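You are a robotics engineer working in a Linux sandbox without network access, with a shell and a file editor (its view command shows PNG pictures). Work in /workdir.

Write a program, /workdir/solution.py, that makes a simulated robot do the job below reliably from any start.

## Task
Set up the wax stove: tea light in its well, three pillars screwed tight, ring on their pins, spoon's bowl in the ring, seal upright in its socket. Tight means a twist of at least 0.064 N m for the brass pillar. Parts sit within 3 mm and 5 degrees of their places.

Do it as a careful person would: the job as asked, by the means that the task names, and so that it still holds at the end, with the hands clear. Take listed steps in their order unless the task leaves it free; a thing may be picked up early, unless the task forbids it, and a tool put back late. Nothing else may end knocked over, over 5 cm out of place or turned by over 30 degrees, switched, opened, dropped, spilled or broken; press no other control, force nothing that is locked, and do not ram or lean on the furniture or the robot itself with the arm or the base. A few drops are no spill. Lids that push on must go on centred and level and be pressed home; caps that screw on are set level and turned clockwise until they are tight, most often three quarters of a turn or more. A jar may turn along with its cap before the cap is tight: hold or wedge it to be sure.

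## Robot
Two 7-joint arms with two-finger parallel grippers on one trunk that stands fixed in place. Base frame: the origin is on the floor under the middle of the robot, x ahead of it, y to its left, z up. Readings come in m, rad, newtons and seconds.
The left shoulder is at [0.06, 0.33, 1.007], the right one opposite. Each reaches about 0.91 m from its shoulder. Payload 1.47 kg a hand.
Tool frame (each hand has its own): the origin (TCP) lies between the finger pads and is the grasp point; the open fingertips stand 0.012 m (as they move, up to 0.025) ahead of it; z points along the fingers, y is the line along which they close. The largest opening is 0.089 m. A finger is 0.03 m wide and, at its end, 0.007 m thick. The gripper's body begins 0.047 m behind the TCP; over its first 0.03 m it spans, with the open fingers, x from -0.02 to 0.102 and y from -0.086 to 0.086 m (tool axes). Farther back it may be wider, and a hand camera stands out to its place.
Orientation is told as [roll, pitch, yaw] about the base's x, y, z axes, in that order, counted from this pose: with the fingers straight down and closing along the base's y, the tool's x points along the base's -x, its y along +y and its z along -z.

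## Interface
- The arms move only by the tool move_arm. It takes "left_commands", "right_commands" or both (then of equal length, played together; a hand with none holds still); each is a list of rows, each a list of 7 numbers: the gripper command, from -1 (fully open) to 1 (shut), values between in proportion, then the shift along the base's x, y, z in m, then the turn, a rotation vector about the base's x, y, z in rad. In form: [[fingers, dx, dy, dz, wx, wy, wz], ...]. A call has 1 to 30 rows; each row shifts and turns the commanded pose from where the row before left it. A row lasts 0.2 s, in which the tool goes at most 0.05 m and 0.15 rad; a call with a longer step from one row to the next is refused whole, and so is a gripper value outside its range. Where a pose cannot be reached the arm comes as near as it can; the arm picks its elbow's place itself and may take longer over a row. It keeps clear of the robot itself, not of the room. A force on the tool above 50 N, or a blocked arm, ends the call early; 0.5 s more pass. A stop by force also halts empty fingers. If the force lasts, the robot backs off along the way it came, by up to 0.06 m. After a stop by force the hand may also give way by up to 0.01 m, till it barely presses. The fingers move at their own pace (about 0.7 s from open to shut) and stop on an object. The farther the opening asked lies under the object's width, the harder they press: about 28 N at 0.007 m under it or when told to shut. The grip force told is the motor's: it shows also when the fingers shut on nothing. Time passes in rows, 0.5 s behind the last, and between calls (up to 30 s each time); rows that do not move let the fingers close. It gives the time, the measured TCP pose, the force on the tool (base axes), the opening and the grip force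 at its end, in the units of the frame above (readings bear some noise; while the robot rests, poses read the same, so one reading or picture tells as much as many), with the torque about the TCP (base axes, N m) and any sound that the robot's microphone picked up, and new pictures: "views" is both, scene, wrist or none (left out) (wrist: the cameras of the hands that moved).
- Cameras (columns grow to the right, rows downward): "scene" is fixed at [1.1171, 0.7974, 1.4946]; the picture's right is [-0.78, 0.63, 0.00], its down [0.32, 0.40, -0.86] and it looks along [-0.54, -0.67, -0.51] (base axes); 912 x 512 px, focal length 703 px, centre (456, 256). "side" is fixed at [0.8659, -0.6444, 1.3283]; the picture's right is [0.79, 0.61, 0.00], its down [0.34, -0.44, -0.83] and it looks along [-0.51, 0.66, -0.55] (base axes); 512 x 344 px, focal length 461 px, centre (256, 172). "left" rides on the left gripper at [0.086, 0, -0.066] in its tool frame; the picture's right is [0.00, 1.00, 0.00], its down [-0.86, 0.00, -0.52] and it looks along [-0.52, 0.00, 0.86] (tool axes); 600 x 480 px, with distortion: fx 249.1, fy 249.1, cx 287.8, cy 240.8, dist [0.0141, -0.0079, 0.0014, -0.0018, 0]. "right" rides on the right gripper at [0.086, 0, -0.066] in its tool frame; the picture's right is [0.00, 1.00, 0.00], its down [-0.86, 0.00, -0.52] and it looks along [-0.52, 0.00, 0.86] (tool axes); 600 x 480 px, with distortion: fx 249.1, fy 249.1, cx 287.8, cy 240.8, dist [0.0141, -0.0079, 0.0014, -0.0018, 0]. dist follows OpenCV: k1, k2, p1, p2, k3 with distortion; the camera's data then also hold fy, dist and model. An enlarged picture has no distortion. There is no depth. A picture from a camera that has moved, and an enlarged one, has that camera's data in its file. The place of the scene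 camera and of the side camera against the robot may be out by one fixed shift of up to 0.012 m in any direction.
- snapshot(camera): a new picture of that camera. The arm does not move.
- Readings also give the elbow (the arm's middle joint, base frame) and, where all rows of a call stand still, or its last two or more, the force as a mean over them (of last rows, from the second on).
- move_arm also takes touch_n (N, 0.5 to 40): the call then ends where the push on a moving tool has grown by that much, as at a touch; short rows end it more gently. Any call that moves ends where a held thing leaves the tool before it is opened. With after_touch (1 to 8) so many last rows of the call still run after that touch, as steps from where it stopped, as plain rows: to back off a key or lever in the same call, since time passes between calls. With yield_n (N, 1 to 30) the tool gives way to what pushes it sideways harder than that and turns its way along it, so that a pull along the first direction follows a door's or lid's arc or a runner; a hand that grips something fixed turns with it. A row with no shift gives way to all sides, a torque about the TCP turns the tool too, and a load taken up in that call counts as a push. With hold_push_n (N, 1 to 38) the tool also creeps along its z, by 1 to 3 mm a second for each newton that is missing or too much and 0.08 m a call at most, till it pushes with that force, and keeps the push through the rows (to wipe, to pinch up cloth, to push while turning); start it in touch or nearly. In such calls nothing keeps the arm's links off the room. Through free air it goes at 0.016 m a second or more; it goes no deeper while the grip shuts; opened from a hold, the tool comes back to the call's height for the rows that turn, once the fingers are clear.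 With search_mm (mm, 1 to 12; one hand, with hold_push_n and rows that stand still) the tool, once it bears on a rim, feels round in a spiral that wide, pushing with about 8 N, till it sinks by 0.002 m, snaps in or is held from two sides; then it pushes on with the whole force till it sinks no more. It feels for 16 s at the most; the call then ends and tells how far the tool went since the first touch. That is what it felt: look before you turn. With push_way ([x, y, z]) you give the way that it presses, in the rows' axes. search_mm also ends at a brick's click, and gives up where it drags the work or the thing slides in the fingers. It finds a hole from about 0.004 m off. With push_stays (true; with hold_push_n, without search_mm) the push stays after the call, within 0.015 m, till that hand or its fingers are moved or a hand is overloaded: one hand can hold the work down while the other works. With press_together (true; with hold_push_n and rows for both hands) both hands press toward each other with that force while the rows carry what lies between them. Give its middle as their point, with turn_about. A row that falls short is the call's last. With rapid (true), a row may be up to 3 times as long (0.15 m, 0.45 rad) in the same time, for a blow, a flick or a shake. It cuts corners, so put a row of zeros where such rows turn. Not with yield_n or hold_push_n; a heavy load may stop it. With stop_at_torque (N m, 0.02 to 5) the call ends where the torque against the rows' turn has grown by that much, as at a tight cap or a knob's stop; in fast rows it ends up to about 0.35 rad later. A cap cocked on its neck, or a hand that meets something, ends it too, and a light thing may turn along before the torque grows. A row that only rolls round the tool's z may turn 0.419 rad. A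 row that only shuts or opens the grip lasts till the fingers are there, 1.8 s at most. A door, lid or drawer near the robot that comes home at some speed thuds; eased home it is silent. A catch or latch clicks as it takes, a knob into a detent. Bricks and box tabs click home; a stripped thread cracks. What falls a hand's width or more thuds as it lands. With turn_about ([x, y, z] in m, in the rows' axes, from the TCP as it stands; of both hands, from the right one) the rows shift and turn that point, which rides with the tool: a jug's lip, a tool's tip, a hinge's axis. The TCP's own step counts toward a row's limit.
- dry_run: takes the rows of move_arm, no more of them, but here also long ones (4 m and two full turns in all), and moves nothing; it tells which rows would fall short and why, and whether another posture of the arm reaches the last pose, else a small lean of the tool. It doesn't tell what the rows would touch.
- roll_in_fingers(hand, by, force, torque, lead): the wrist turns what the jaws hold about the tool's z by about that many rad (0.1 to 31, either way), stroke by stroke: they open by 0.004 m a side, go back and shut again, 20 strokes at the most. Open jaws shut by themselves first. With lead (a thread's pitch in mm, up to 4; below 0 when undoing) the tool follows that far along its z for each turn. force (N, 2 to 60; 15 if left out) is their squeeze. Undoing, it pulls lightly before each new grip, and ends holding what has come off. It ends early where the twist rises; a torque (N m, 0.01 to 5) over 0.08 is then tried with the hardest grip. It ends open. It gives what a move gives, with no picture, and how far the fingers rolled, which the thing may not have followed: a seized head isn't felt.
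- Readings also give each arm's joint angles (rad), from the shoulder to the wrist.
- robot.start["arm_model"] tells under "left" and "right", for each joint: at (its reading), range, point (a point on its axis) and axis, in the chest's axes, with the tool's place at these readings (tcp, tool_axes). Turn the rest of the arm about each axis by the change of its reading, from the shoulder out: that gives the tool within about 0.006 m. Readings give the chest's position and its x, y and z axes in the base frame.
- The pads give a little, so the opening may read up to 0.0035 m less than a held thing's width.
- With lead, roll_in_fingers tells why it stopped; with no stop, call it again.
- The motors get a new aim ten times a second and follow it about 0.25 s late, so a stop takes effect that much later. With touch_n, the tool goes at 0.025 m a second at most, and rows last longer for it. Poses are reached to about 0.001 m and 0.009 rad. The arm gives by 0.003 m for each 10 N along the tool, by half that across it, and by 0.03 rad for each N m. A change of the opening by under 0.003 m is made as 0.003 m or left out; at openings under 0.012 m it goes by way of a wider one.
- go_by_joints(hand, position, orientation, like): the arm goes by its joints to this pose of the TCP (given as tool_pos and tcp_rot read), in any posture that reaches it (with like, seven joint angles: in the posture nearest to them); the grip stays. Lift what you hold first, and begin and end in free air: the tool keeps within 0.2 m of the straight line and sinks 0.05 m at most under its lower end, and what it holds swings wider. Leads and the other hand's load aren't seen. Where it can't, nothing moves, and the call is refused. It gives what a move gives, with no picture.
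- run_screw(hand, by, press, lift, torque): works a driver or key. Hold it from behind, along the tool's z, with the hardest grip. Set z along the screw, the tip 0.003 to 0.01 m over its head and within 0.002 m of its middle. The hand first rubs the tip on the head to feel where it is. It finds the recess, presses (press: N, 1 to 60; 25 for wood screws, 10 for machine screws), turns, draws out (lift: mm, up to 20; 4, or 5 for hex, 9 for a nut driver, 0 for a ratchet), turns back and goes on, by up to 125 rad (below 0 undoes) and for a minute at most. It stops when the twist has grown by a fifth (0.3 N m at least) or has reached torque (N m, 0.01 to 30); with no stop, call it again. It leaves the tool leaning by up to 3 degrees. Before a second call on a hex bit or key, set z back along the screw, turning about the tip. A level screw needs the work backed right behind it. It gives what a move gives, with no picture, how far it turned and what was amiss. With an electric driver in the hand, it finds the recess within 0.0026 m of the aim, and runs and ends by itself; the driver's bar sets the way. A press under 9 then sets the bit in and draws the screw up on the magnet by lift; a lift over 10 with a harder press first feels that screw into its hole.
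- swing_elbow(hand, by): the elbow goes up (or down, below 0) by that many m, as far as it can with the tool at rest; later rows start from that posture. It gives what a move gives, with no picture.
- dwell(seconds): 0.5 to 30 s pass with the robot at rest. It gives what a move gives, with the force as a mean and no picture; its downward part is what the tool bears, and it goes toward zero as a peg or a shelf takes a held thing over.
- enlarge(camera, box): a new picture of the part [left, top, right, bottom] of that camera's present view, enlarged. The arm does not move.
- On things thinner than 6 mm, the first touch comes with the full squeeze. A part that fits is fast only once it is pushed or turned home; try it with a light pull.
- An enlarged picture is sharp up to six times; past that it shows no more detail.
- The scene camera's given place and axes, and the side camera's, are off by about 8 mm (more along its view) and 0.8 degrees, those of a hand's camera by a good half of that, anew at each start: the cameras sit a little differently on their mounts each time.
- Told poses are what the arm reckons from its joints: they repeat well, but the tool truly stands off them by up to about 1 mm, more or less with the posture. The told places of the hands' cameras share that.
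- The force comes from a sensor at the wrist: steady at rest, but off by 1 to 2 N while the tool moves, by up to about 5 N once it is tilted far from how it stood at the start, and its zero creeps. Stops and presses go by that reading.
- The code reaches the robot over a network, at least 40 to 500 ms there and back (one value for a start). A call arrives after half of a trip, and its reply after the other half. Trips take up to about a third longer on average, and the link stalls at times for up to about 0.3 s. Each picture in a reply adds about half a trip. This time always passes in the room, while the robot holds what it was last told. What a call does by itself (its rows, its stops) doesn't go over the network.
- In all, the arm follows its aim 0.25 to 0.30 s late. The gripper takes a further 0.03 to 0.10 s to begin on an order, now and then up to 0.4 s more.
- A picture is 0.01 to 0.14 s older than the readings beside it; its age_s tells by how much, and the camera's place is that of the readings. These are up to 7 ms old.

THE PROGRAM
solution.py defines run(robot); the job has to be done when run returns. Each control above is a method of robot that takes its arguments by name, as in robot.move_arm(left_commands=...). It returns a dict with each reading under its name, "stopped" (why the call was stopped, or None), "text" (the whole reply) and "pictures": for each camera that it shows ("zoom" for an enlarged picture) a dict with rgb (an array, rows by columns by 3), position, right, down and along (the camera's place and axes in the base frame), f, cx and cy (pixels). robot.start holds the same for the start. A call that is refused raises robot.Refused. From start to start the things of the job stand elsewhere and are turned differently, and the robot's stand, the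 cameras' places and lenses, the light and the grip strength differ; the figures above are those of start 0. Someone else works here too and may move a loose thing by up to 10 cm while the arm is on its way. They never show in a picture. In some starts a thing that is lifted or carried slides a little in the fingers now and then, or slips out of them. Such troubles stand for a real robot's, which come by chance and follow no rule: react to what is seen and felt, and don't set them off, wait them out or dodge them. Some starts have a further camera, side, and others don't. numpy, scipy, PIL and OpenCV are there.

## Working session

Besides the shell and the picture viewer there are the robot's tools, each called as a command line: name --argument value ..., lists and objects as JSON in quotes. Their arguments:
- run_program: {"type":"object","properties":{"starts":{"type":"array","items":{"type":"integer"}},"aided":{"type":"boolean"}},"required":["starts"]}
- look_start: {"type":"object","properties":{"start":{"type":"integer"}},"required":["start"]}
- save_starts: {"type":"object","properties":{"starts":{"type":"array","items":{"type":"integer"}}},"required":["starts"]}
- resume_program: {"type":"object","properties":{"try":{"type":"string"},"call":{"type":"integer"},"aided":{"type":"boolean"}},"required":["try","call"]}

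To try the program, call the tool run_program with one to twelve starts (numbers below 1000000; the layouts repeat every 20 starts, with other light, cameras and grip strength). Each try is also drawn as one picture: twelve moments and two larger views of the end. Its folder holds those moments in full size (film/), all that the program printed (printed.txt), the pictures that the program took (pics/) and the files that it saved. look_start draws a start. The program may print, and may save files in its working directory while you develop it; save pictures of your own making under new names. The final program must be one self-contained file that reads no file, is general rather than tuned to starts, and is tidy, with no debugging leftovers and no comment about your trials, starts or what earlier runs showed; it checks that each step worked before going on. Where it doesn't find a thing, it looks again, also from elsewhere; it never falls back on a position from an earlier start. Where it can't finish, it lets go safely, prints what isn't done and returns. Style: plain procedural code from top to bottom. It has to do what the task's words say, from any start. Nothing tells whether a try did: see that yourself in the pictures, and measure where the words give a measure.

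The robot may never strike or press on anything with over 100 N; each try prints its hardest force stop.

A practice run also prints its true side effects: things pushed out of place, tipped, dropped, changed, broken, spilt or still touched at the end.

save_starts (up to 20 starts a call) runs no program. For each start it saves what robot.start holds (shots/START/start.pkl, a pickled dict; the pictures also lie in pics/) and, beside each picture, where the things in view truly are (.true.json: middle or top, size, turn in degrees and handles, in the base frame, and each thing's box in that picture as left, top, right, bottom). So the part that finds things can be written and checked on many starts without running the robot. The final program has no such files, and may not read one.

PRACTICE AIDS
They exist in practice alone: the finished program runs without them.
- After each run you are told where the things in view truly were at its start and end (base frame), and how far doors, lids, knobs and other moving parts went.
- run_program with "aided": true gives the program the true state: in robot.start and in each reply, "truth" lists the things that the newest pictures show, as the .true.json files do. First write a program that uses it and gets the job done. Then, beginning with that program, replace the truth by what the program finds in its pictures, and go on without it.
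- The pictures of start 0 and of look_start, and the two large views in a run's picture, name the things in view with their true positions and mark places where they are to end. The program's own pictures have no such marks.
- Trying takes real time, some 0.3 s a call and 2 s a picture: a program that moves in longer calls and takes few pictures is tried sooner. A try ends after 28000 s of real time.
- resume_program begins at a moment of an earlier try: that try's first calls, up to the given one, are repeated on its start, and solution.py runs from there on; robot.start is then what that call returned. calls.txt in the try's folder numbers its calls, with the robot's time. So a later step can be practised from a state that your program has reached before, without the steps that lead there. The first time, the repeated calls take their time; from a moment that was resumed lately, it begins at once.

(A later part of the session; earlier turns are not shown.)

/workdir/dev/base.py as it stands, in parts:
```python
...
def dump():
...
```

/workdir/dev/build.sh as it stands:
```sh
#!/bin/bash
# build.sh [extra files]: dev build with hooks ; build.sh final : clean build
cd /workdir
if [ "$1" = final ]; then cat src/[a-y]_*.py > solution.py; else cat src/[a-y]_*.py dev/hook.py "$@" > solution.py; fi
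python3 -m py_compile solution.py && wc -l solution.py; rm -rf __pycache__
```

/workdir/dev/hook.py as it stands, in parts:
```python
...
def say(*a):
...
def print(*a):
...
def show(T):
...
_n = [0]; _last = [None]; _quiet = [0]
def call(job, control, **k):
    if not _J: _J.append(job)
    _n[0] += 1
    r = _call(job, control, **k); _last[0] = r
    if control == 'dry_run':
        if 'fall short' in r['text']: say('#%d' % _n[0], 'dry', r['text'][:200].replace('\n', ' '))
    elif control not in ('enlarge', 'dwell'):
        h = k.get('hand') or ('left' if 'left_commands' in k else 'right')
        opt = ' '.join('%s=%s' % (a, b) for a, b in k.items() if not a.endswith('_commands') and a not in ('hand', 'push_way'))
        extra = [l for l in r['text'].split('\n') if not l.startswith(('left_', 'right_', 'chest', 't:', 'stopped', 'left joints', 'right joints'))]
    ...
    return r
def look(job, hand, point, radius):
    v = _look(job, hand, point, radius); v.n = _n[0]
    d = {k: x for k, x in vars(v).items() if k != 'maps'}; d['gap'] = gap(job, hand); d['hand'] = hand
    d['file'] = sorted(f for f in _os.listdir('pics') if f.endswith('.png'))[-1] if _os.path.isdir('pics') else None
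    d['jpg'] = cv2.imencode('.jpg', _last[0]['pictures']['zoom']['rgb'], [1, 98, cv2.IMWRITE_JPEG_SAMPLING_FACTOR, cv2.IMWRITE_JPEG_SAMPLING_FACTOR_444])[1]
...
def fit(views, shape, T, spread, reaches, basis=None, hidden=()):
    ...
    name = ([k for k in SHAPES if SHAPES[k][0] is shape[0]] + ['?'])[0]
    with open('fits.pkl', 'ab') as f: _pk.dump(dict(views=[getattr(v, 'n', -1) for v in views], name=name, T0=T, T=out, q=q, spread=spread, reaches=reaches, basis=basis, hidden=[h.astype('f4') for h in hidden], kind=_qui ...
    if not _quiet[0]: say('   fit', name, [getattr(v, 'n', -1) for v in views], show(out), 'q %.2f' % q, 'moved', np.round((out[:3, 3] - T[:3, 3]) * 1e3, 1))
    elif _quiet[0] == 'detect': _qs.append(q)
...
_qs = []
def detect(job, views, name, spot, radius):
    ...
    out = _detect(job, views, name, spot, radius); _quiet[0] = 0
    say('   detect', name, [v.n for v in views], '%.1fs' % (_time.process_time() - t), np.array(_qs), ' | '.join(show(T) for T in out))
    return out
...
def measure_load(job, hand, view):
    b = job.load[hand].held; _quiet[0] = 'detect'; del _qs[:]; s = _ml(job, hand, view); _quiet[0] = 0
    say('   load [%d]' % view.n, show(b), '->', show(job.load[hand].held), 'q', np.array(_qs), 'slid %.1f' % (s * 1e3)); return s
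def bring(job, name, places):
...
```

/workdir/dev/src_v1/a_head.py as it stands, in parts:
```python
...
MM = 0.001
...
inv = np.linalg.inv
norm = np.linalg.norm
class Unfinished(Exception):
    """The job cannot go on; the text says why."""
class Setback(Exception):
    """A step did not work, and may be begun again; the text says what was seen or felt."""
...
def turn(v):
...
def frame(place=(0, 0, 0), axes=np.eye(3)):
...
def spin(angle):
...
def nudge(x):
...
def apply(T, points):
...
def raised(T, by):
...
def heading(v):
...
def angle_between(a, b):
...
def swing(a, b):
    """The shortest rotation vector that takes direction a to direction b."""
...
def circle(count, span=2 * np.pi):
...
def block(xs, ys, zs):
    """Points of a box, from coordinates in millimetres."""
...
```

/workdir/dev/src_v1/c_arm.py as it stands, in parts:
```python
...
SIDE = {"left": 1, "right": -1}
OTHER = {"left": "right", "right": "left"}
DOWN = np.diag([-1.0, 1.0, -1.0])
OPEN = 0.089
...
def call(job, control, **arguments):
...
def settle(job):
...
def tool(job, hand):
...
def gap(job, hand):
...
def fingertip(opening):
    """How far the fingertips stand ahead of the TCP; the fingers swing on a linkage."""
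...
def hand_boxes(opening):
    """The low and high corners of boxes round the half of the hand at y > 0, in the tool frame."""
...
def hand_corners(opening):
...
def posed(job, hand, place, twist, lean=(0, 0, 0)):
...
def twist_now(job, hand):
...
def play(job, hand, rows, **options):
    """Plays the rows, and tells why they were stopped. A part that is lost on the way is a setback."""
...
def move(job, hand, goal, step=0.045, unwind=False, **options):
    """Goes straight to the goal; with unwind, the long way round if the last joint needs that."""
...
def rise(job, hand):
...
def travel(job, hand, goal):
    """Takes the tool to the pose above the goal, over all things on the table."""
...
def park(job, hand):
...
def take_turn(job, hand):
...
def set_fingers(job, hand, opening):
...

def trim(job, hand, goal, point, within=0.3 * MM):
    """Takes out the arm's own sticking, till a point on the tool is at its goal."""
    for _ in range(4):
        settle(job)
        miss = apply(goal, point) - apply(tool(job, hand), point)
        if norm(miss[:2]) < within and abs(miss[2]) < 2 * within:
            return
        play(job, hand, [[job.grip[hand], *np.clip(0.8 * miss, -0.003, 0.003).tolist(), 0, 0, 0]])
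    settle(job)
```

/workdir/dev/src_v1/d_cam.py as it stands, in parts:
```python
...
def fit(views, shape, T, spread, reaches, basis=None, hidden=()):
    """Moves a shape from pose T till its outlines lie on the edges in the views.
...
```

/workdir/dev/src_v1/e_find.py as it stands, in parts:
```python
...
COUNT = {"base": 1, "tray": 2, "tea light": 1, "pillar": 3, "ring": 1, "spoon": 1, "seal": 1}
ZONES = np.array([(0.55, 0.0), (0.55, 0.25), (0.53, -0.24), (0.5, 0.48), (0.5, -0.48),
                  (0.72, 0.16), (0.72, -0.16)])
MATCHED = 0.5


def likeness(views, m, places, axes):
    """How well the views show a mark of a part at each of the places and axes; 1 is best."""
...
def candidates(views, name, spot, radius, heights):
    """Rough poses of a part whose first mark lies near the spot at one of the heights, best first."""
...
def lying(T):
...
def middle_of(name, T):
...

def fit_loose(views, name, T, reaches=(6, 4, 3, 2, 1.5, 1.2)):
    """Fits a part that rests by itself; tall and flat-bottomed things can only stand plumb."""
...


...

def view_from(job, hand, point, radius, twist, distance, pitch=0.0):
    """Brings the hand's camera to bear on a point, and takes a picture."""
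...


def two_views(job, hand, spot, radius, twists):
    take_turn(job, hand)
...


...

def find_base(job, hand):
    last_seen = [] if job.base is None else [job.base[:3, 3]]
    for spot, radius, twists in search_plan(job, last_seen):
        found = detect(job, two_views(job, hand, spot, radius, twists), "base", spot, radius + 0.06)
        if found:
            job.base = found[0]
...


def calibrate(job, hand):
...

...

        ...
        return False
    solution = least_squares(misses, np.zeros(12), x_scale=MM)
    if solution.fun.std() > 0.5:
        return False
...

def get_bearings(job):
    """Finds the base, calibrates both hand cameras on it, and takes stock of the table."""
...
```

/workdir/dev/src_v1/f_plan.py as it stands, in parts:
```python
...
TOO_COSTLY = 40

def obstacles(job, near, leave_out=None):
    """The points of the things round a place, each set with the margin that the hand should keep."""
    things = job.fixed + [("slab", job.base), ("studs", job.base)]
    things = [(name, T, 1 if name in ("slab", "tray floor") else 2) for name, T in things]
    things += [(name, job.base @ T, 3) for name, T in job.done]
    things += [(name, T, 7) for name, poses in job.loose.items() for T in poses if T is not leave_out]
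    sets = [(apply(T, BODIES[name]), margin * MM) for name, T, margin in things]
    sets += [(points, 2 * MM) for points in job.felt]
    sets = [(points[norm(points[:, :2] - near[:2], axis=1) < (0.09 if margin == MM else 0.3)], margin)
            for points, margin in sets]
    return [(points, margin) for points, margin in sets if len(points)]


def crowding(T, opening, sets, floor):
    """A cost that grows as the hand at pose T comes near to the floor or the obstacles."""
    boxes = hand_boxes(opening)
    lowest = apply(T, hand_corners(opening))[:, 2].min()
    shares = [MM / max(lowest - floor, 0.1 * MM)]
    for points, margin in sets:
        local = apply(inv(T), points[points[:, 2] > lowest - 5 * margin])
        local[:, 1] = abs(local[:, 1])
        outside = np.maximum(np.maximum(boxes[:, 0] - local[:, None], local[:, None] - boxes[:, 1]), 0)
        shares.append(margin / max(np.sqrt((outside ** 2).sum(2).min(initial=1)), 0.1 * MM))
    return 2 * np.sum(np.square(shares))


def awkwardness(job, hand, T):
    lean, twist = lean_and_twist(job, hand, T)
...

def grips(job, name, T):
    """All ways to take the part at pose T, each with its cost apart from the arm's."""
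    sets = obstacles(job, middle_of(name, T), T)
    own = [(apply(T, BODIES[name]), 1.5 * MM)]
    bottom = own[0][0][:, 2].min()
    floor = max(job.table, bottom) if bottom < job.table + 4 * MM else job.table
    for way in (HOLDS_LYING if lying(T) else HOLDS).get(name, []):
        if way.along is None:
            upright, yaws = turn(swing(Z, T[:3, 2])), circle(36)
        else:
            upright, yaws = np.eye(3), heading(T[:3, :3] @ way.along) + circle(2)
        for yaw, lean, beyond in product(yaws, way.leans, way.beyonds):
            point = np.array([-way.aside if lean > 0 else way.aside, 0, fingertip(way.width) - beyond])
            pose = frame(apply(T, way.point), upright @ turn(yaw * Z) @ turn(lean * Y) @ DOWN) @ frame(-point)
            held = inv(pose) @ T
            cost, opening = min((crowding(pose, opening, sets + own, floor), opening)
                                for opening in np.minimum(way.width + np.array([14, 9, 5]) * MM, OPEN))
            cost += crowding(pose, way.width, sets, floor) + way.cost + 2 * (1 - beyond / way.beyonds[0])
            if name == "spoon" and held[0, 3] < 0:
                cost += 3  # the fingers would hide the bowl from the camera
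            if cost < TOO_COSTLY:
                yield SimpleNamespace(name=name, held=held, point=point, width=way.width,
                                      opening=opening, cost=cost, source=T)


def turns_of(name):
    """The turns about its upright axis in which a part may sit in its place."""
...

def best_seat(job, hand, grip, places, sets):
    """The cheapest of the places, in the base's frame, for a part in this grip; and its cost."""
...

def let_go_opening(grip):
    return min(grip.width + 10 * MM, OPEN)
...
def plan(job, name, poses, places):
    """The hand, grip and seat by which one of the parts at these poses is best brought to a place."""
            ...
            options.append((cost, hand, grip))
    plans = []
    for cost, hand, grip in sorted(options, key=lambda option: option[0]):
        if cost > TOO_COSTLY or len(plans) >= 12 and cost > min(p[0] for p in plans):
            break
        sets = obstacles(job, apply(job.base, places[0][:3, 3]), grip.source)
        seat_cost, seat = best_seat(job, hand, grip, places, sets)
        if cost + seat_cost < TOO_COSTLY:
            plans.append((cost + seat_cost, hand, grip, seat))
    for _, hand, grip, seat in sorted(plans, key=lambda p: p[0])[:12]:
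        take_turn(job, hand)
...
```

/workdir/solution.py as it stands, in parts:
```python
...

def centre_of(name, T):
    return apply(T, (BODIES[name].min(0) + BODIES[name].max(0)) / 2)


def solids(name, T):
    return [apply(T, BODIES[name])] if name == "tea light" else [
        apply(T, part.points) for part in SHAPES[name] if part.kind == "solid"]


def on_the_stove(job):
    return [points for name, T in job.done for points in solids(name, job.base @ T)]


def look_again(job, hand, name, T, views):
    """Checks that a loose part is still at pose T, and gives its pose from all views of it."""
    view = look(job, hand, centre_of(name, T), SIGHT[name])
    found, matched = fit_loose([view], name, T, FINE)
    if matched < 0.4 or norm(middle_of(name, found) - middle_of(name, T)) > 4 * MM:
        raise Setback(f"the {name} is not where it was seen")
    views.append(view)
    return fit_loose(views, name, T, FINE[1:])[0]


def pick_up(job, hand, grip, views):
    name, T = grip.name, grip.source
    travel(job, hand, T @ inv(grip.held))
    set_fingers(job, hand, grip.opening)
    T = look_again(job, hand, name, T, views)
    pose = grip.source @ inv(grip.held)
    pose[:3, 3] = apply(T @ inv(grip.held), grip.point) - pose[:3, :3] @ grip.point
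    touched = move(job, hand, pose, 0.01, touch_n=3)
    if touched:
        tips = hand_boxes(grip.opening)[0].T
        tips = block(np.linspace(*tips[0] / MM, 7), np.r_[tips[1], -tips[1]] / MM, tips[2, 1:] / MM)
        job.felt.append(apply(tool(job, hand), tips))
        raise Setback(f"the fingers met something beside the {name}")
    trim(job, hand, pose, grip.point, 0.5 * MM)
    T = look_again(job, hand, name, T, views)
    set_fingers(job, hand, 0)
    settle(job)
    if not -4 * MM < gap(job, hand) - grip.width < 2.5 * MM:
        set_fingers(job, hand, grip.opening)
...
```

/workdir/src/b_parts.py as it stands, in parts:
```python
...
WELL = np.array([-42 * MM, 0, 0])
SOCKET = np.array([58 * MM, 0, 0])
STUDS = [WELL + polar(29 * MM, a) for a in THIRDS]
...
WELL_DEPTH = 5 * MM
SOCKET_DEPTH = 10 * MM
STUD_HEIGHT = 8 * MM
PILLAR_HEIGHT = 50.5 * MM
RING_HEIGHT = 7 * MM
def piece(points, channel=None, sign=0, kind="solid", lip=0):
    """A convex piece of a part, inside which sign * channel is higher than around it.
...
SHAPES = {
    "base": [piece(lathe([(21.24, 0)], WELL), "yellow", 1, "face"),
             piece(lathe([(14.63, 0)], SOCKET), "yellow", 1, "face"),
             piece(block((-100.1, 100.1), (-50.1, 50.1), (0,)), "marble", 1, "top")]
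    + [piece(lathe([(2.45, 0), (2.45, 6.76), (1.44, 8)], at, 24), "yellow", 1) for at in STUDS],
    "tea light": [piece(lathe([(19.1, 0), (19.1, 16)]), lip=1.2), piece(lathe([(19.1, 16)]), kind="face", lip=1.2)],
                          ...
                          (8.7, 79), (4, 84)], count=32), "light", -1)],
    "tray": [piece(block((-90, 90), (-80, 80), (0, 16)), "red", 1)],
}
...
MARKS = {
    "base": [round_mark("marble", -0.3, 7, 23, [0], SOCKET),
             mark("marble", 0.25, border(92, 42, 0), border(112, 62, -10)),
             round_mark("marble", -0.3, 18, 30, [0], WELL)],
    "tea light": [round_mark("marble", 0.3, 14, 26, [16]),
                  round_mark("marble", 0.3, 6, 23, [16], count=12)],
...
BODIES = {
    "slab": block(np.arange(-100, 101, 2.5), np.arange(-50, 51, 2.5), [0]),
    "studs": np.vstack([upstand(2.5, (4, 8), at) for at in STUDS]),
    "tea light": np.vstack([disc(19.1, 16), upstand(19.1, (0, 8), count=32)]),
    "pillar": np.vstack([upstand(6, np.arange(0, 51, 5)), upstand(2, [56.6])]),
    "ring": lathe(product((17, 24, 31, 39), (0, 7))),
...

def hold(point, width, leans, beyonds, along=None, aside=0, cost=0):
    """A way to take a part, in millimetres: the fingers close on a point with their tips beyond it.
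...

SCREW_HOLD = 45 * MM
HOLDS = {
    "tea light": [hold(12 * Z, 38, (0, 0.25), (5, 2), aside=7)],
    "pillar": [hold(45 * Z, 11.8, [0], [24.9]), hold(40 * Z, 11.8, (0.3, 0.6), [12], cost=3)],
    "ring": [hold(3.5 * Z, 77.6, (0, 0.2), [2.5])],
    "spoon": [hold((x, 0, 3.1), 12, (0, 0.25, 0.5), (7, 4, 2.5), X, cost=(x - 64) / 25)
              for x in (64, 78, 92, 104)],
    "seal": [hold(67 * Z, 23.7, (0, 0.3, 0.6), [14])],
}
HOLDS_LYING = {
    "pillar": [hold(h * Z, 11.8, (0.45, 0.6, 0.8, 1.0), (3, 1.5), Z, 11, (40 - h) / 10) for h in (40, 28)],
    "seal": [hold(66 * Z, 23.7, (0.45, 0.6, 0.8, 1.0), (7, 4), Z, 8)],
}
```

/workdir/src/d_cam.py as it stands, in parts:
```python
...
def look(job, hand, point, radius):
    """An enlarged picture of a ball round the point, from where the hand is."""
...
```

View /workdir/dev/m.png

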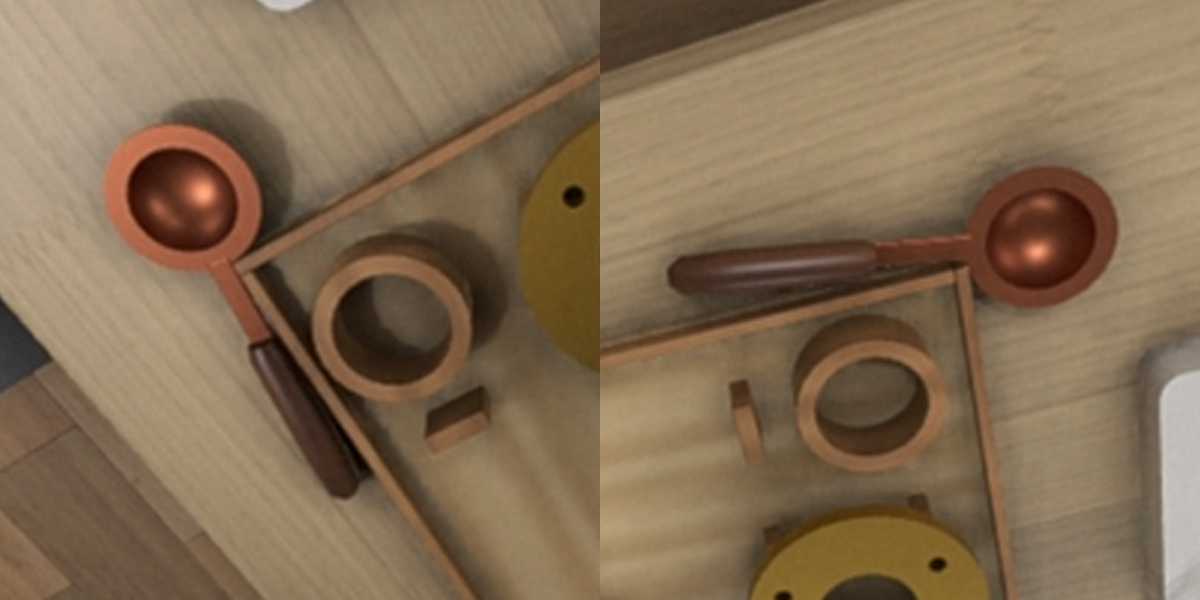

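```bash
cd /workdir; python3 - <<'EOF'
def sub(p,a,b,cnt=1):
    s=open(p).read(); assert a in s,(p,a[:60]); open(p,'w').write(s.replace(a,b) if cnt==0 else s.replace(a,b,cnt))
def between(p,a,b,new):
    s=open(p).read(); i=s.index(a); j=s.index(b,i) if b else len(s); open(p,'w').write(s[:i]+new+s[j:])
B='src/b_parts.py'
sub(B,'''    "tray": [piece(block((-90, 90), (-80, 80), (0, 16)), "red", 1)],''','''    "tray": [piece(block((-90, 90), (-80, 80), [16]), kind="face"),
             piece(block((-86, 86), (-76, 76), [16]), kind="face")],''')
between(B,'def hold(','SCREW_HOLD','''def hold(point, width, leans, beyonds, along=None, aside=0, cost=0, drop=0):
    """A way to take a part, in millimetres: the fingers close on a point with their tips beyond it.

    They close from any side, or across the axis `along`. The tool leans about the line
    along which they close, and has the point by `aside` toward the lower edge of its fingers.
    Where the fingertips come to rest before the part does, it is let go by `drop` too high.
    """
    return SimpleNamespace(point=np.array(point) * MM, width=width * MM, along=along, cost=cost,
                           leans=sorted({s * a for a in leans for s in (-1, 1)}),
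                           beyonds=np.array(beyonds) * MM, aside=aside * MM, drop=drop * MM)


''')
sub(B,'''              for x in (64, 78, 92, 104)],''','''              for x in (64, 78, 92, 104)]
    + [hold(0.85 * Z, 41.8, [0], [4], X, aside=5, cost=8, drop=3.2)],''')
E='src/e_find.py'
between(E,'def fit_loose','def view_from','''def solids(name, T):
    return [apply(T, part.points) for part in SHAPES[name] if part.kind == "solid"]


def on_the_stove(job, but=None):
    return [points for name, T in job.done if T is not but for points in solids(name, job.base @ T)]


def still_loose(job, name):
    return COUNT[name] - sum(other == name for other, _ in job.done)


def fit_loose(job, views, name, T, reaches=(6, 4, 3, 2, 1.5, 1.2)):
    """Fits a part that rests by itself; tall things can only stand plumb."""
    plumb = name in ("pillar", "seal") and not lying(T)
    tilt = 0.004 if plumb else 0.02 if name in ("base", "tray") else 0.15
    spread = [0.01, 0.01, 0.001 if name == "tray" else 0.01, tilt, tilt, 0.15]
    hidden = [] if name == "base" else on_the_stove(job)
    return fit(views, SHAPES[name], T, spread, reaches, frame(middle_of(name, T)), hidden)


def detect(job, views, name, spot, radius):
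    """The poses near the spot at which the views show a part that is not yet in its place."""
    rests = {"tray": [16], "base": range(4, 46, 6)}.get(name, range(5, 52, 6))
    rated, found = [], []
    for T in candidates(views, name, spot, radius, job.table + np.array(rests) * MM):
        T, matched = fit_loose(job, views, name, T)
        alike = np.mean([likeness(views, m, T[None, :3, 3], T[:3, :3]) for m in MARKS[name]])
        rated.append((matched * alike, T))
    for rating, T in sorted(rated, key=lambda r: -r[0]):
        apart = min([norm(middle_of(name, T) - middle_of(name, U)) for U in found], default=1)
        if rating > LEAST_RATING.get(name, 0.42) and apart > (0.15 if name == "tray" else 0.022):
            found.append(T)
    return found[:still_loose(job, name)]


''')
sub(E,'MATCHED = 0.5\n','LEAST_RATING = {"base": 0.2, "tray": 0.3}\nMATCHED = 0.5\n')
between(E,'def two_views','def find_base','''def two_views(job, hand, point, radius, twists):
    take_turn(job, hand)
    if gap(job, hand) < 0.08:
        rise(job, hand)
        set_fingers(job, hand, OPEN)
    order = sorted(twists, key=lambda t: abs(t - twist_now(job, hand)))
    return [view_from(job, hand, point, radius, t, 0.14 + radius) for t in order]


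def nearer_hand(spot):
    return "left" if spot[1] > 0 else "right"


def survey(job, hand, spot, radius, twists, with_trays=False):
    """Looks at a part of the table from two sides, and notes anew what lies there."""
    views = two_views(job, hand, np.r_[spot[:2], job.table + 0.02], radius, twists)
    fresh = {}
    for name, poses in job.loose.items():
        fresh[name] = detect(job, views, name, spot, radius) if still_loose(job, name) else []
        unseen = [T for T in poses if all(norm(T[:3, 3] - U[:3, 3]) > 0.02 for U in fresh[name])]
        poses[:] = (fresh[name] + unseen)[:still_loose(job, name)]
    for T in detect(job, views, "tray", spot, radius) if with_trays else []:
        job.fixed += [("tray", T), ("tray floor", T)]
        for U in (T, T @ spin(np.pi)):
            if np.mean([likeness(views, m, U[None, :3, 3], U[:3, :3]) for m in MARKS["fittings"]]) > 0.3:
                job.fixed.append(("fittings", U))
    return views, fresh


def search_plan(job, last_seen):
    """Where to look, how wide and from which sides: at the last places first, then all over."""
    aside = 0.9 * (job.setbacks % 3)
    for spot in last_seen:
        yield spot, 0.16, (1.0 + aside, 2.7 + aside)
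    for twists in ((0.6, 2.4), (3.6, 5.4)):
        for spot in sorted(ZONES, key=lambda z: norm(z - last_seen[0][:2]) if last_seen else 0):
            yield spot, 0.22, twists


def find(job, name):
    """Gives the views that show a loose part, and the poses of all of that kind in them."""
    for spot, radius, twists in search_plan(job, [centre_of(name, T) for T in job.loose[name]]):
        views, fresh = survey(job, nearer_hand(spot), spot, radius, twists)
        if fresh[name]:
            return views, fresh[name]
    raise Unfinished(f"the {name} is nowhere to be seen")


''')
sub(E,'''        found = detect(job, two_views(job, hand, spot, radius, twists), "base", spot, radius + 0.06)
''','''        views = two_views(job, hand, np.r_[spot[:2], job.table + 0.02], radius, twists)
        found = detect(job, views, "base", spot, radius + 0.06)
''')
sub(E,'''def solids(name, T):''','''def centre_of(name, T):
    return apply(T, (BODIES[name].min(0) + BODIES[name].max(0)) / 2)


def solids(name, T):''')
sub(E,'x_scale=MM)\n    if solution.fun.std() > 0.5:','x_scale=MM, loss="cauchy", f_scale=0.3)\n    if solution.fun.std() > 0.6:')
F='src/f_plan.py'
between(F,'def obstacles','def awkwardness','''def obstacles(job, near, leave_out=None):
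    """Rows for the points of the things round a place: x, y, z and the margin to keep from them."""
    things = [(name, T, 1 if name == "tray floor" else 2) for name, T in job.fixed]
    things += [("slab", job.base, 1), ("studs", job.base, 2)]
    things += [(name, job.base @ T, 3) for name, T in job.done]
    things += [(name, T, 7) for name, poses in job.loose.items() for T in poses if T is not leave_out]
    rows = np.vstack([with_margin(apply(T, BODIES[name]), margin) for name, T, margin in things]
                     + [with_margin(points, 2) for points in job.felt])
    return rows[norm(rows[:, :2] - near[:2], axis=1) < 0.08 + 2 * (rows[:, 2] - job.table).clip(0.01)]


def with_margin(points, margin):
    return np.c_[points, np.full(len(points), margin * MM)]


def crowding(T, opening, rows, floor):
    """A cost that grows as the hand at pose T comes near to the floor or the obstacles."""
    lowest = apply(T, hand_corners(opening))[:, 2].min()
    rows = rows[rows[:, 2] + 5 * rows[:, 3] > lowest]
    local = apply(inv(T), rows[:, :3])
    local[:, 1] = abs(local[:, 1])
    away = np.min([norm(local - local.clip(low, high), axis=1) for low, high in hand_boxes(opening)], 0)
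    nearness = (rows[:, 3] / away.clip(0.1 * MM)).max(initial=0)
    return 2 * nearness ** 2 + 2 * (MM / max(lowest - floor, 0.1 * MM)) ** 2


''')
between(F,'def grips','def turns_of','''def grips(job, name, T):
    """All ways to take the part at pose T, each with its cost apart from the arm's."""
    others, own = obstacles(job, centre_of(name, T), T), with_margin(apply(T, BODIES[name]), 1.5)
    bottom = own[:, 2].min()
    floor = max(job.table, bottom) if bottom < job.table + 4 * MM else job.table
    for way in (HOLDS_LYING if lying(T) else HOLDS).get(name, []):
        if way.along is None:
            upright, yaws = turn(swing(Z, T[:3, 2])), circle(36)
        else:
            upright, yaws = np.eye(3), heading(T[:3, :3] @ way.along) + circle(2)
        for yaw, lean, beyond in product(yaws, way.leans, way.beyonds):
            point = np.array([-way.aside if lean > 0 else way.aside, 0, fingertip(way.width) - beyond])
            pose = frame(apply(T, way.point), upright @ turn(yaw * Z) @ turn(lean * Y) @ DOWN) @ frame(-point)
            held = inv(pose) @ T
            cost, opening = min((crowding(pose, opening, others, floor) + crowding(pose, opening, own, 0), opening)
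                                for opening in np.minimum(way.width + np.array([14, 9, 5]) * MM, OPEN))
            cost += crowding(pose, way.width, others, floor) + way.cost + 2 * (1 - beyond / way.beyonds[0])
            if name == "spoon" and held[0, 3] < 0:
                cost += 3  # the fingers would hide the bowl from the camera
            if cost < TOO_COSTLY:
                yield SimpleNamespace(name=name, held=held, point=point, width=way.width, drop=way.drop,
                                      opening=opening, cost=cost, source=T)


''')
between(F,'def best_seat','def let_go_opening','''def best_seat(job, hand, grip, places):
    """The cheapest of the places, in the base's frame, for a part in this grip; and its cost."""
    rows, options = obstacles(job, apply(job.base, places[0][:3, 3]), grip.source), []
    for place, angle in product(places, turns_of(grip.name)):
        seat = place @ spin(angle)
        pose = raised(job.base @ seat @ inv(grip.held), grip.drop + (3 * MM if grip.drop else 0))
        cost = awkwardness(job, hand, pose) + (1 + np.cos(angle) if grip.name == "spoon" else 0)
        options.append((cost, seat, pose))
    best = np.inf, None
    for cost, seat, pose in sorted(options, key=lambda option: option[0]):
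        if cost < best[0]:
            cost += max(crowding(pose, opening, rows, job.table)
                        for opening in (grip.width, let_go_opening(grip)))
            best = min(best, (cost, seat), key=lambda option: option[0])
    return best


''')
between(F,'''    plans = []
''','''    for _, hand, grip, seat in sorted(plans''','''    plans = []
    for cost, hand, grip in sorted(options, key=lambda option: option[0]):
        if cost > TOO_COSTLY or len(plans) >= 12 and cost + 1.5 > min(p[0] for p in plans):
            break
        seat_cost, seat = best_seat(job, hand, grip, places)
        if cost + seat_cost < TOO_COSTLY:
            plans.append((cost + seat_cost, hand, grip, seat))
''')
sub('src/c_arm.py','''def trim(job, hand, goal, point, within=0.3 * MM):
    """Takes out the arm's own sticking, till a point on the tool is at its goal."""
    for _ in range(4):
        settle(job)
        miss = apply(goal, point) - apply(tool(job, hand), point)
        if norm(miss[:2]) < within and abs(miss[2]) < 2 * within:
            return
        play(job, hand, [[job.grip[hand], *np.clip(0.8 * miss, -0.003, 0.003).tolist(), 0, 0, 0]])
    settle(job)''','''def trim(job, hand, goal, point, within):
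    """Takes out the arm's own sticking, till a point on the tool is at its goal."""
    for _ in range(3):
        settle(job)
        miss = apply(goal, point) - apply(tool(job, hand), point)
        if norm(miss[:2]) < within and abs(miss[2]) < 2 * within:
            return
        play(job, hand, [[job.grip[hand], *np.clip(0.6 * miss, -0.003, 0.003).tolist(), 0, 0, 0]])
    settle(job)''')
EOF
cat > src/g_steps.py <<'EOF'
# ---------------------------------------------------------------- the steps

ENTRY = {"tea light": WELL_DEPTH, "pillar": STUD_HEIGHT, "ring": 6.1 * MM, "spoon": 13.1 * MM,
         "seal": SOCKET_DEPTH}
SIGHT = {"tea light": 0.035, "pillar": 0.04, "ring": 0.055, "spoon": 0.08, "seal": 0.055}
THREAD = 2.3 * MM
RESTS = [frame(np.array(at) * MM) for at in ((15, 28, 0), (15, -28, 0), (82, 30, 0), (82, -30, 0))]
FINE = (3, 2, 1, 0.6, 0.5)


def look_again(job, hand, name, T, views):
    """Checks that a loose part is still at pose T, and gives its pose from all views of it."""
    view = look(job, hand, centre_of(name, T), SIGHT[name])
    found, matched = fit_loose(job, [view], name, T, FINE)
    if matched < 0.45 or norm(centre_of(name, found) - centre_of(name, T)) > 5 * MM:
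        raise Setback(f"the {name} is not where it was seen")
    views.append(view)
    return fit_loose(job, views, name, T, FINE)[0]


def pick_up(job, hand, grip, views):
    name, pose = grip.name, grip.source @ inv(grip.held)
    travel(job, hand, pose)
    set_fingers(job, hand, grip.opening)
    T = look_again(job, hand, name, grip.source, views)
    pose[:3, 3] = apply(T @ inv(grip.held), grip.point) - pose[:3, :3] @ grip.point
    if move(job, hand, pose, 0.01, touch_n=3):
        settle(job)
        pose, short = raised(tool(job, hand), 1.5 * MM), tool(job, hand)[2, 3] - pose[2, 3]
        if short > MM:
            tips = hand_boxes(grip.opening)[0].T / MM
            tips = block(np.linspace(*tips[0], 7), np.r_[tips[1], -tips[1]], tips[2, 1:])
            job.felt.append(apply(tool(job, hand), tips))
            raise Setback(f"the fingers met something beside the {name}")
        move(job, hand, pose)
    trim(job, hand, pose, grip.point, 0.6 * MM)
    T = look_again(job, hand, name, T, views)
    set_fingers(job, hand, 0)
    settle(job)
    if not -4 * MM < gap(job, hand) - grip.width < 2.5 * MM:
        set_fingers(job, hand, grip.opening)
        raise Setback(f"the fingers did not close on the {name} alone")
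    job.loose[name] = [U for U in job.loose[name] if U is not grip.source]
    held = inv(tool(job, hand)) @ T
    grip.held, grip.source = frame(-apply(held @ inv(grip.held), grip.point) * Y) @ held, T
    job.load[hand] = grip


def measure_load(job, hand, view):
    """Finds how the part sits in the fingers now, and tells how far it has slid."""
    grip = job.load[hand]
    roll = 0.15 if grip.name == "spoon" else 0.01
    spread, basis = [0.0007, 0.0005, 0.004, roll, 0.2, 0.01], view.wrist @ frame(grip.point)
    before, fits = view.wrist @ grip.held, []
    for angle, shift in product((0, -0.15, 0.15, -0.3, 0.3, -0.5, 0.5), np.arange(0, 19, 3) * MM):
        guess = raised(basis @ nudge(np.r_[0, 0, 0, angle * Y]) @ inv(basis) @ before, -shift)
        T, matched = fit([view], SHAPES[grip.name], guess, spread, FINE, basis)
        slid = norm(apply(T, BODIES[grip.name]) - apply(before, BODIES[grip.name]), axis=1).max()
        fits.append((matched - 0.1 * min(slid / MM, 1.5), slid, T))
        if fits[0][0] > 0.75:
            break
    rating, slid, T = max(fits, key=lambda f: f[0])
    if rating < 0.3:
        return 0.0
    grip.held = inv(view.wrist) @ T
    return slid


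def measure_base(job, hand, views):
    """Finds the base anew in the views; tells whether it is there."""
    load = job.load[hand]
    hidden = on_the_stove(job) + (solids(load.name, views[0].wrist @ load.held) if load else [])
    spread = [0.003, 0.003, 0.0007, 0.002, 0.002, 0.02]
    T, matched = fit(views, SHAPES["base"], job.base, spread, (5,) + FINE, hidden=hidden)
    if matched > 0.45:
        job.base = T
    return matched > 0.45


def carry_over(job, hand, seat):
    """Brings the load over its seat, and checks there that it and the base are as they were."""
    grip = job.load[hand]
    for _ in range(4):
        take_turn(job, hand)
        travel(job, hand, job.base @ seat @ inv(grip.held))
        spot, load = apply(job.base, seat[:3, 3]), centre_of(grip.name, tool(job, hand) @ grip.held)
        view = look(job, hand, (spot + load) / 2, 0.05 + SIGHT[grip.name])
        slid = measure_load(job, hand, view)
        there = measure_base(job, hand, [view])
        if there and slid < 3 * MM:
            return seat
        if not there:
            find_base(job, OTHER[hand])
        cost, seat = best_seat(job, hand, grip, [seat @ spin(-heading(seat[:3, 0]))])
        if cost > 2 * TOO_COSTLY:
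            break
    raise Setback(f"the {grip.name} could not be brought over its place")


def lower_into(job, hand, seat, entry, rest):
    """Lowers the load into a seat that is entry deep; tells whether it bears there, rest high."""
    grip = job.load[hand]

    def aim(height):
        return job.base @ frame(height * Z) @ seat @ inv(grip.held)

    def is_down():
        settle(job)
        height = (inv(job.base @ seat) @ tool(job, hand) @ grip.held)[2, 3]
        return height < rest + max(0.4 * (entry - rest), 2 * MM)

    for attempt in range(3):
        if move(job, hand, aim(entry + 8 * MM), 0.01, touch_n=3):
            move(job, hand, raised(tool(job, hand), 8 * MM))
        view = look(job, hand, centre_of(grip.name, job.base @ seat), 0.025 + SIGHT[grip.name])
        measure_load(job, hand, view)
        if not measure_base(job, hand, [view]):
            return False
        move(job, hand, aim(entry + 4 * MM), 0.01, touch_n=3)
        trim(job, hand, aim(entry + 4 * MM), grip.held[:3, 3], 0.5 * MM)
        if not move(job, hand, raised(tool(job, hand), rest - entry - 9 * MM), 0.002, touch_n=3):
            continue
        if entry and not is_down():
            play(job, hand, [[job.grip[hand], 0, 0, 0, 0, 0, 0]] * 3, hold_push_n=5,
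                 search_mm=3 + attempt, push_way=(-job.base[:3, 2]).tolist())
        if is_down():
            return True
    return False


def let_go(job, hand):
    grip, job.load[hand] = job.load[hand], None
    job.loose[grip.name].insert(0, tool(job, hand) @ grip.held)
    set_fingers(job, hand, let_go_opening(grip))


def put_back(job, hand):
    """Sets the load down where it was taken from."""
    grip = job.load[hand]
    take_turn(job, hand)
    pose = grip.source @ inv(grip.held)
    travel(job, hand, pose)
    move(job, hand, raised(pose, -5 * MM), 0.005, touch_n=3)
    let_go(job, hand)


def screw_pose(job, hand, seat):
    foot = job.base @ seat
    return posed(job, hand, apply(foot, (SCREW_HOLD + THREAD) * Z), np.pi, swing(Z, foot[:3, 2]))


def reach_for_screwing(job, seat):
    """Brings a hand's open fingers round the pillar that stands on a stud; gives that hand."""
    cost, hand = min((awkwardness(job, h, screw_pose(job, h, seat)) + (h in job.parked), h) for h in SIDE)
    if cost == np.inf:
        raise Unfinished("neither arm reaches a pillar's stud from above")
    take_turn(job, hand)
    travel(job, hand, screw_pose(job, hand, seat))
    set_fingers(job, hand, 0.026)
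    if not measure_base(job, hand, [look(job, hand, apply(job.base, seat[:3, 3]), 0.08)]):
        find_base(job, hand)
        raise Setback("the base is not where it was seen")
    if move(job, hand, screw_pose(job, hand, seat), 0.01, touch_n=3):
        raise Setback("the fingers met something beside the pillar")
    trim(job, hand, screw_pose(job, hand, seat), np.zeros(3), 0.6 * MM)
    return hand


def screw_tight(job, hand):
    """Turns the pillar between the fingers clockwise, till it stands a twist well over the one asked."""
    for _ in range(2):
        reply = call(job, "roll_in_fingers", hand=hand, by=22, force=15, torque=0.085, lead=0.8)
        tight = "twist" in (reply["stopped"] or "")
        if tight:
            call(job, "roll_in_fingers", hand=hand, by=0.5, force=15, torque=0.1)
            break
    set_fingers(job, hand, 0.026)
    if not tight:
        raise Setback("the pillar did not come tight")


def sits_in(T, seat, within):
    off = inv(seat) @ T
    return norm(off[:3, 3]) < within and angle_between(off[:3, 2], Z) < np.radians(4)


def inspect(job, hand):
    """Looks at the stove from two sides. What does not sit in its place counts as loose again."""
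    for twists in ((1.2, 2.9), (2.2, 4.2)):
        views = two_views(job, hand, apply(job.base, 0.02 * Z), 0.1, twists)
        if not measure_base(job, hand, views):
            find_base(job, hand)
            continue
        wrong = []
        for name, seat in job.done:
            hidden = [points for other, T in job.done if T is not seat and T[2, 3] + MM > seat[2, 3]
                      for points in solids(other, job.base @ T)]
            T, matched = fit(views, SHAPES[name], job.base @ seat, [0.003] * 3 + [0.05] * 2 + [0.2],
                             FINE, hidden=hidden)
            if seat is job.done[-1][1] and not (matched > 0.4 and sits_in(T, job.base @ seat, 2 * MM)):
                wrong.append((name, seat))
        if not wrong:
            return
    name, seat = job.done.pop()
    job.loose[name].insert(0, job.base @ seat)
    raise Setback(f"the {name} does not sit right")


def carry_to(job, name, views, poses, places):
    """Takes one of the parts at these poses and lowers it into a place; gives the hand and the seat."""
    chosen = plan(job, name, poses, places)
    direct = chosen is not None
    if not direct and name in ("pillar", "seal"):
        chosen = plan(job, name, poses, RESTS)
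    if chosen is None:
        job.felt.clear()
        raise Setback(f"no way was found to take the {name}")
    hand, grip, seat = chosen
    pick_up(job, hand, grip, views)
    entry, rest = (ENTRY[name], THREAD if name == "pillar" else grip.drop) if direct else (0, 0)
    for _ in range(2):
        seat = carry_over(job, hand, seat)
        if lower_into(job, hand, seat, entry, rest):
            if direct:
                return hand, seat
            let_go(job, hand)
            raise Setback(f"the {name} was stood up on the way, to be taken anew")
    raise Setback(f"the {name} did not go down into its place")


def bring(job, name, places):
    """One go at taking a loose part to one of the places on the base, and making it fast."""
    views, poses = find(job, name)
    within = (4.5 if name == "pillar" else 2) * MM
    there = [(T, P) for T, P in product(poses, places) if sits_in(T, job.base @ P, within)]
    if there:
        T, seat = there[0]
        hand, seat = nearer_hand(T[:3, 3]), seat @ spin(heading((inv(job.base) @ T)[:3, 0]))
        job.loose[name].sort(key=lambda U: U is not T)
    else:
        hand, seat = carry_to(job, name, views, poses, places)
        let_go(job, hand)
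    if name == "pillar":
        now, wanted = tool(job, hand), screw_pose(job, hand, seat)
        if norm(now[:3, 3] - wanted[:3, 3]) > 2.5 * MM or angle_between(now[:3, 2], wanted[:3, 2]) > 0.035:
            hand = reach_for_screwing(job, seat)
        screw_tight(job, hand)
    job.loose[name].pop(0)
    job.done.append((name, seat))
    inspect(job, hand)


def free_hands(job):
    """Sets down what the hands hold, and lifts them clear."""
    for hand in sorted(SIDE, key=lambda h: h in job.parked):
        try:
            if job.load[hand]:
                put_back(job, hand)
            rise(job, hand)
        except Setback as setback:
            print("Setback:", setback)


STEPS = [("tea light", [frame(WELL - WELL_DEPTH * Z)]),
         ("pillar", [frame(at) for at in STUDS]),
         ("ring", [frame(WELL + PILLAR_HEIGHT * Z)]),
         ("spoon", [frame(WELL + (PILLAR_HEIGHT + RING_HEIGHT) * Z)]),
         ("seal", [frame(SOCKET - SOCKET_DEPTH * Z)])]


def steps_left(job):
    """The parts that are not all in their places, in order, each with its free places."""
    free = [(name, [P for P in places if all(norm(T[:3, 3] - P[:3, 3]) > MM for _, T in job.done)])
            for name, places in STEPS]
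    return [(name, places) for name, places in free if places]


def assemble(job):
    """Does the steps in their order, beginning one again after a setback."""
    while steps_left(job):
        try:
            bring(job, *steps_left(job)[0])
            job.setbacks = 0
        except Setback as setback:
            print("Setback:", setback)
            job.setbacks += 1
            if job.setbacks > 7:
                raise Unfinished(str(setback))
            free_hands(job)


def new_job(robot):
    """What is known as the work goes on."""
    start = robot.start
    chest = np.array(start["chest position"])
    return SimpleNamespace(
        robot=robot, now=start, settled=False, lens=start["pictures"], parked=set(), setbacks=0,
        shoulder={h: chest + start["arm_model"][h]["point"][0] for h in SIDE},
        grip={h: -1.0 for h in SIDE}, load={h: None for h in SIDE}, mount={h: np.eye(4) for h in SIDE},
        table=0.76,  # a first guess at its height, till the base has been measured
        base=None, fixed=[], felt=[], loose={name: [] for name, _ in STEPS}, done=[])


def run(robot):
    job = new_job(robot)
    try:
        get_bearings(job)
        assemble(job)
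        for hand in sorted(SIDE, key=lambda h: h in job.parked):
            park(job, hand)
        print("The wax stove is set up.")
    except (Unfinished, Setback, robot.Refused) as trouble:
        print(f"Stopped: {trouble}. Not done:", ", ".join(name for name, _ in steps_left(job)))
        free_hands(job)


EOF
cat dev/t2.py
```

```text
exec(open('dev/lib.py').read())
import time
def within_reach(*a): return True
def take_turn(job,h): job.parked={OTHER[h]}
for s in map(int,sys.argv[1:]):
    tr=truth(s); g=lambda n:[t for t in tr if t['name']==n]
    P=lambda t,z=None: frame(np.r_[t['centre'][:2],t['foot_top_z'][0] if z is None else z])@spin(np.radians(t['yaw']))
    job=SimpleNamespace(shoulder={h:np.array([.06,.33*SIDE[h],1.007]) for h in SIDE},parked={'right'},table=.759,base=P(g('marble stove base')[0],.781),fixed=[],felt=[],done=[],
      loose={'tea light':[P(t) for t in g('tea light')],'pillar':[P(t) for t in g('brass pillar')],'ring':[P(t) for t in g('brass ring')],'spoon':[P(t,t['centre'][2]+.0018)@frame([-.0425,0,0]) for t in g('melting spoon')],'seal':[P(t) for t in g('wax seal')]})
    for t in g('pillar tray')+g('spoon tray'): job.fixed+=[('tray',P(t)),('tray floor',P(t))]
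    for t in g('spoon tray'): job.fixed+=[('fittings',P(t))]
    line=[]
    for name,places in STEPS:
        places=list(places)
        while places:
            t0=time.time(); out=plan(job,name,job.loose[name],places)
            if out is None: line.append(name+' NONE'); places.pop(); continue
            h,gr,seat=out; a,b=gr.source@inv(gr.held),job.base@seat@inv(gr.held)
            line.append('%s %s %.0fs c%.0f l%.1f/%.1f t%.1f/%.1f'%(name[:3],h[0],time.time()-t0,gr.cost,norm(lean_and_twist(job,h,a)[0]),norm(lean_and_twist(job,h,b)[0]),lean_and_twist(job,h,a)[1],lean_and_twist(job,h,b)[1]))
            job.loose[name]=[T for T in job.loose[name] if T is not gr.source]; job.done.append((name,seat)); places=[p for p in places if norm(p[:3,3]-seat[:3,3])>MM]
    print(s,' | '.join(line),flush=True)
```

```bash
cd /workdir; python3 - <<'EOF'
p='dev/hook.py'; s=open(p).read()
s=s.replace("""    if control == 'dry_run':""","""    if 'truth' in r:
        for h in SIDE:
            g = job.load[h]
            if g and h + '_tool_pos' in r and control != 'enlarge':
                t = _true(r, g.name, (tool(job, h) @ g.held))
                if t:
                    c = apply(inv(tool(job, h)), t['centre']) * 1e3
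                    if getattr(g, '_c', None) is None or norm(c - g._c) > 1.8:
                        say('      TRUE in hand', g.name, c.round(1), 'est', (apply(g.held, _MID[g.name] * MM) * 1e3).round(1), 'tilt', t.get('tilt'), 'z', t['centre'][2], 'call', _n[0]); g._c = c
    if control == 'dry_run':""")
s=s.replace("def call(job, control, **k):","""_TN = {'base': 'marble stove base', 'tea light': 'tea light', 'pillar': 'brass pillar', 'ring': 'brass ring', 'spoon': 'melting spoon', 'seal': 'wax seal'}
_MID = {k: np.array(v) for k, v in {'base': [0, 0, -7], 'tea light': [0, 0, 8], 'pillar': [0, 0, 28.5], 'ring': [0, 0, 3.5], 'spoon': [42.5, 0, -1.8], 'seal': [0, 0, 42]}.items()}
def _true(r, name, T):
    L = r.get('truth') or []
    L = [t for t in (L['things'] if isinstance(L, dict) else L) if t['name'] == _TN.get(name) and 'centre' in t]
    return min(L, key=lambda t: norm(apply(T, _MID[name] * MM) - t['centre'])) if L else None
def _err(name, T):
    t = _true(_last[0], name, T)
    return 'ERR %s t%s' % (((apply(T, _MID[name] * MM) - t['centre']) * 1e3).round(1), t.get('tilt')) if t else ''
def call(job, control, **k):""",1)
s=s.replace("d['hand'] = hand","d['hand'] = hand; d['truth'] = _last[0].get('truth')")
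s=s.replace("'moved', np.round((out[:3, 3] - T[:3, 3]) * 1e3, 1))","'moved', np.round((out[:3, 3] - T[:3, 3]) * 1e3, 1), _err(name, out))")
s=s.replace("np.array(_qs), ' | '.join(show(T) for T in out))","np.array(_qs), ' | '.join(show(T) + ' ' + _err(name, T) for T in out))")
s=s.replace("'q', np.array(_qs), 'slid %.1f' % (s * 1e3))","'q %.2f max %.2f' % (_qs[0], max(_qs)), 'slid %.1f' % (s * 1e3), _err(job.load[hand].name, view.wrist @ job.load[hand].held))")
s=s.replace("    with open('fits.pkl', 'ab') as f: _pk.dump(","    if not (_quiet[0] and _qs and len(views) == 1 and name != 'base'):\n      with open('fits.pkl', 'ab') as f: _pk.dump(")
open(p,'w').write(s)
p='dev/t2.py'; s=open(p).read()
s=s.replace("P(t,t['centre'][2]+.0018)@frame([-.0425,0,0])","P(t,t['centre'][2])@frame(axes=turn(Y*np.radians(t['tilt'])))@frame([-.0425,0,.0018])")
open(p,'w').write(s)
EOF
dev/build.sh; (python3 dev/t2.py 0 2 4 6 8 > /tmp/a.txt 2>&1 &  python3 dev/t2.py 1 3 5 7 19 > /tmp/b.txt 2>&1; wait); cat /tmp/a.txt /tmp/b.txt
```

```text
1383 solution.py
0 tea l 2s c1 l0.0/0.0 t1.8/2.5 | pil l 2s c0 l0.0/0.0 t2.1/3.1 | pil l 1s c0 l0.0/0.0 t2.0/2.8 | pil l 1s c3 l0.3/0.3 t3.0/2.6 | rin r 0s c2 l0.0/0.0 t0.5/3.1 | spo r 1s c2 l0.0/0.0 t1.5/1.3 | sea r 1s c0 l0.0/0.0 t3.1/3.0
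2 tea l 1s c4 l0.0/0.0 t3.2/2.3 | pil l 2s c0 l0.0/0.0 t4.2/3.1 | pil l 1s c0 l0.0/0.0 t4.1/3.2 | pil l 1s c0 l0.0/0.0 t3.2/3.2 | rin l 0s c1 l0.0/0.0 t3.8/3.4 | spo l 1s c8 l0.5/0.6 t2.3/3.8 | sea r 1s c0 l0.0/0.0 t3.2/3.3
4 tea l 2s c1 l0.0/0.0 t2.8/2.4 | pil l 2s c0 l0.0/0.0 t4.1/3.1 | pil l 1s c0 l0.0/0.0 t4.2/3.2 | pil l 1s c0 l0.0/0.0 t3.3/3.4 | rin r 0s c1 l0.0/0.0 t3.5/3.8 | spo r 1s c8 l0.0/0.1 t5.4/3.7 | sea r 1s c0 l0.0/0.0 t3.1/3.0
6 tea l 1s c1 l0.0/0.0 t3.2/4.0 | pil l 2s c0 l0.0/0.0 t2.0/3.2 | pil l 1s c0 l0.0/0.0 t2.1/3.2 | pil l 1s c0 l0.0/0.0 t3.0/2.9 | rin l 0s c1 l0.0/0.0 t4.0/2.9 | spoon NONE | sea l 1s c0 l0.0/0.0 t3.3/3.2
8 tea l 2s c3 l0.0/0.0 t0.5/3.1 | pil l 2s c0 l0.0/0.0 t2.0/3.1 | pil l 1s c0 l0.0/0.0 t1.9/3.1 | pil l 1s c0 l0.0/0.0 t3.0/3.0 | rin l 0s c1 l0.0/0.0 t3.9/4.1 | spo r 1s c3 l0.0/0.2 t2.6/1.8 | sea r 1s c0 l0.0/0.0 t3.0/3.3
1 tea l 2s c0 l0.0/0.0 t3.3/3.4 | pil l 2s c0 l0.0/0.0 t2.1/3.1 | pil l 1s c0 l0.0/0.0 t2.0/3.2 | pil l 1s c0 l0.0/0.0 t2.9/3.4 | rin r 0s c1 l0.0/0.0 t2.9/2.6 | spo r 1s c1 l0.2/0.0 t3.9/4.4 | sea r 1s c0 l0.0/0.0 t3.1/3.1
3 tea l 1s c1 l0.0/0.0 t3.1/3.3 | pil l 2s c0 l0.0/0.0 t2.1/3.2 | pil l 1s c0 l0.0/0.0 t2.0/3.2 | pil l 1s c0 l0.0/0.0 t2.9/3.2 | rin l 0s c1 l0.0/0.0 t3.6/2.2 | spo l 1s c0 l0.0/0.1 t4.0/0.9 | sea r 1s c0 l0.0/0.0 t3.1/3.2
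5 tea l 2s c0 l0.0/0.0 t3.4/3.9 | pil l 2s c0 l0.0/0.0 t2.2/3.1 | pil l 1s c0 l0.0/0.0 t2.1/3.2 | pil l 1s c0 l0.0/0.0 t3.0/2.9 | rin r 0s c1 l0.0/0.0 t3.3/2.5 | spo r 1s c4 l0.5/0.2 t1.5/4.0 | sea r 1s c0 l0.0/0.0 t3.1/3.2
7 tea l 1s c3 l0.0/0.0 t3.9/2.2 | pil l 2s c0 l0.0/0.0 t1.9/3.1 | pil l 1s c0 l0.0/0.0 t2.0/3.1 | pil l 1s c0 l0.0/0.0 t3.3/3.2 | rin r 0s c1 l0.0/0.0 t0.5/3.2 | spo r 1s c4 l0.0/0.3 t5.0/1.5 | sea r 1s c0 l0.0/0.0 t3.0/3.1
19 tea l 2s c1 l0.0/0.0 t3.1/4.0 | pil l 2s c0 l0.0/0.0 t4.2/3.2 | pil l 1s c0 l0.0/0.0 t4.1/3.1 | pil l 1s c0 l0.0/0.0 t3.2/3.2 | rin r 0s c1 l0.0/0.0 t3.0/4.1 | spo r 0s c6 l0.0/0.3 t4.7/1.5 | sea r 1s c0 l0.3/0.3 t3.0/3.1
```

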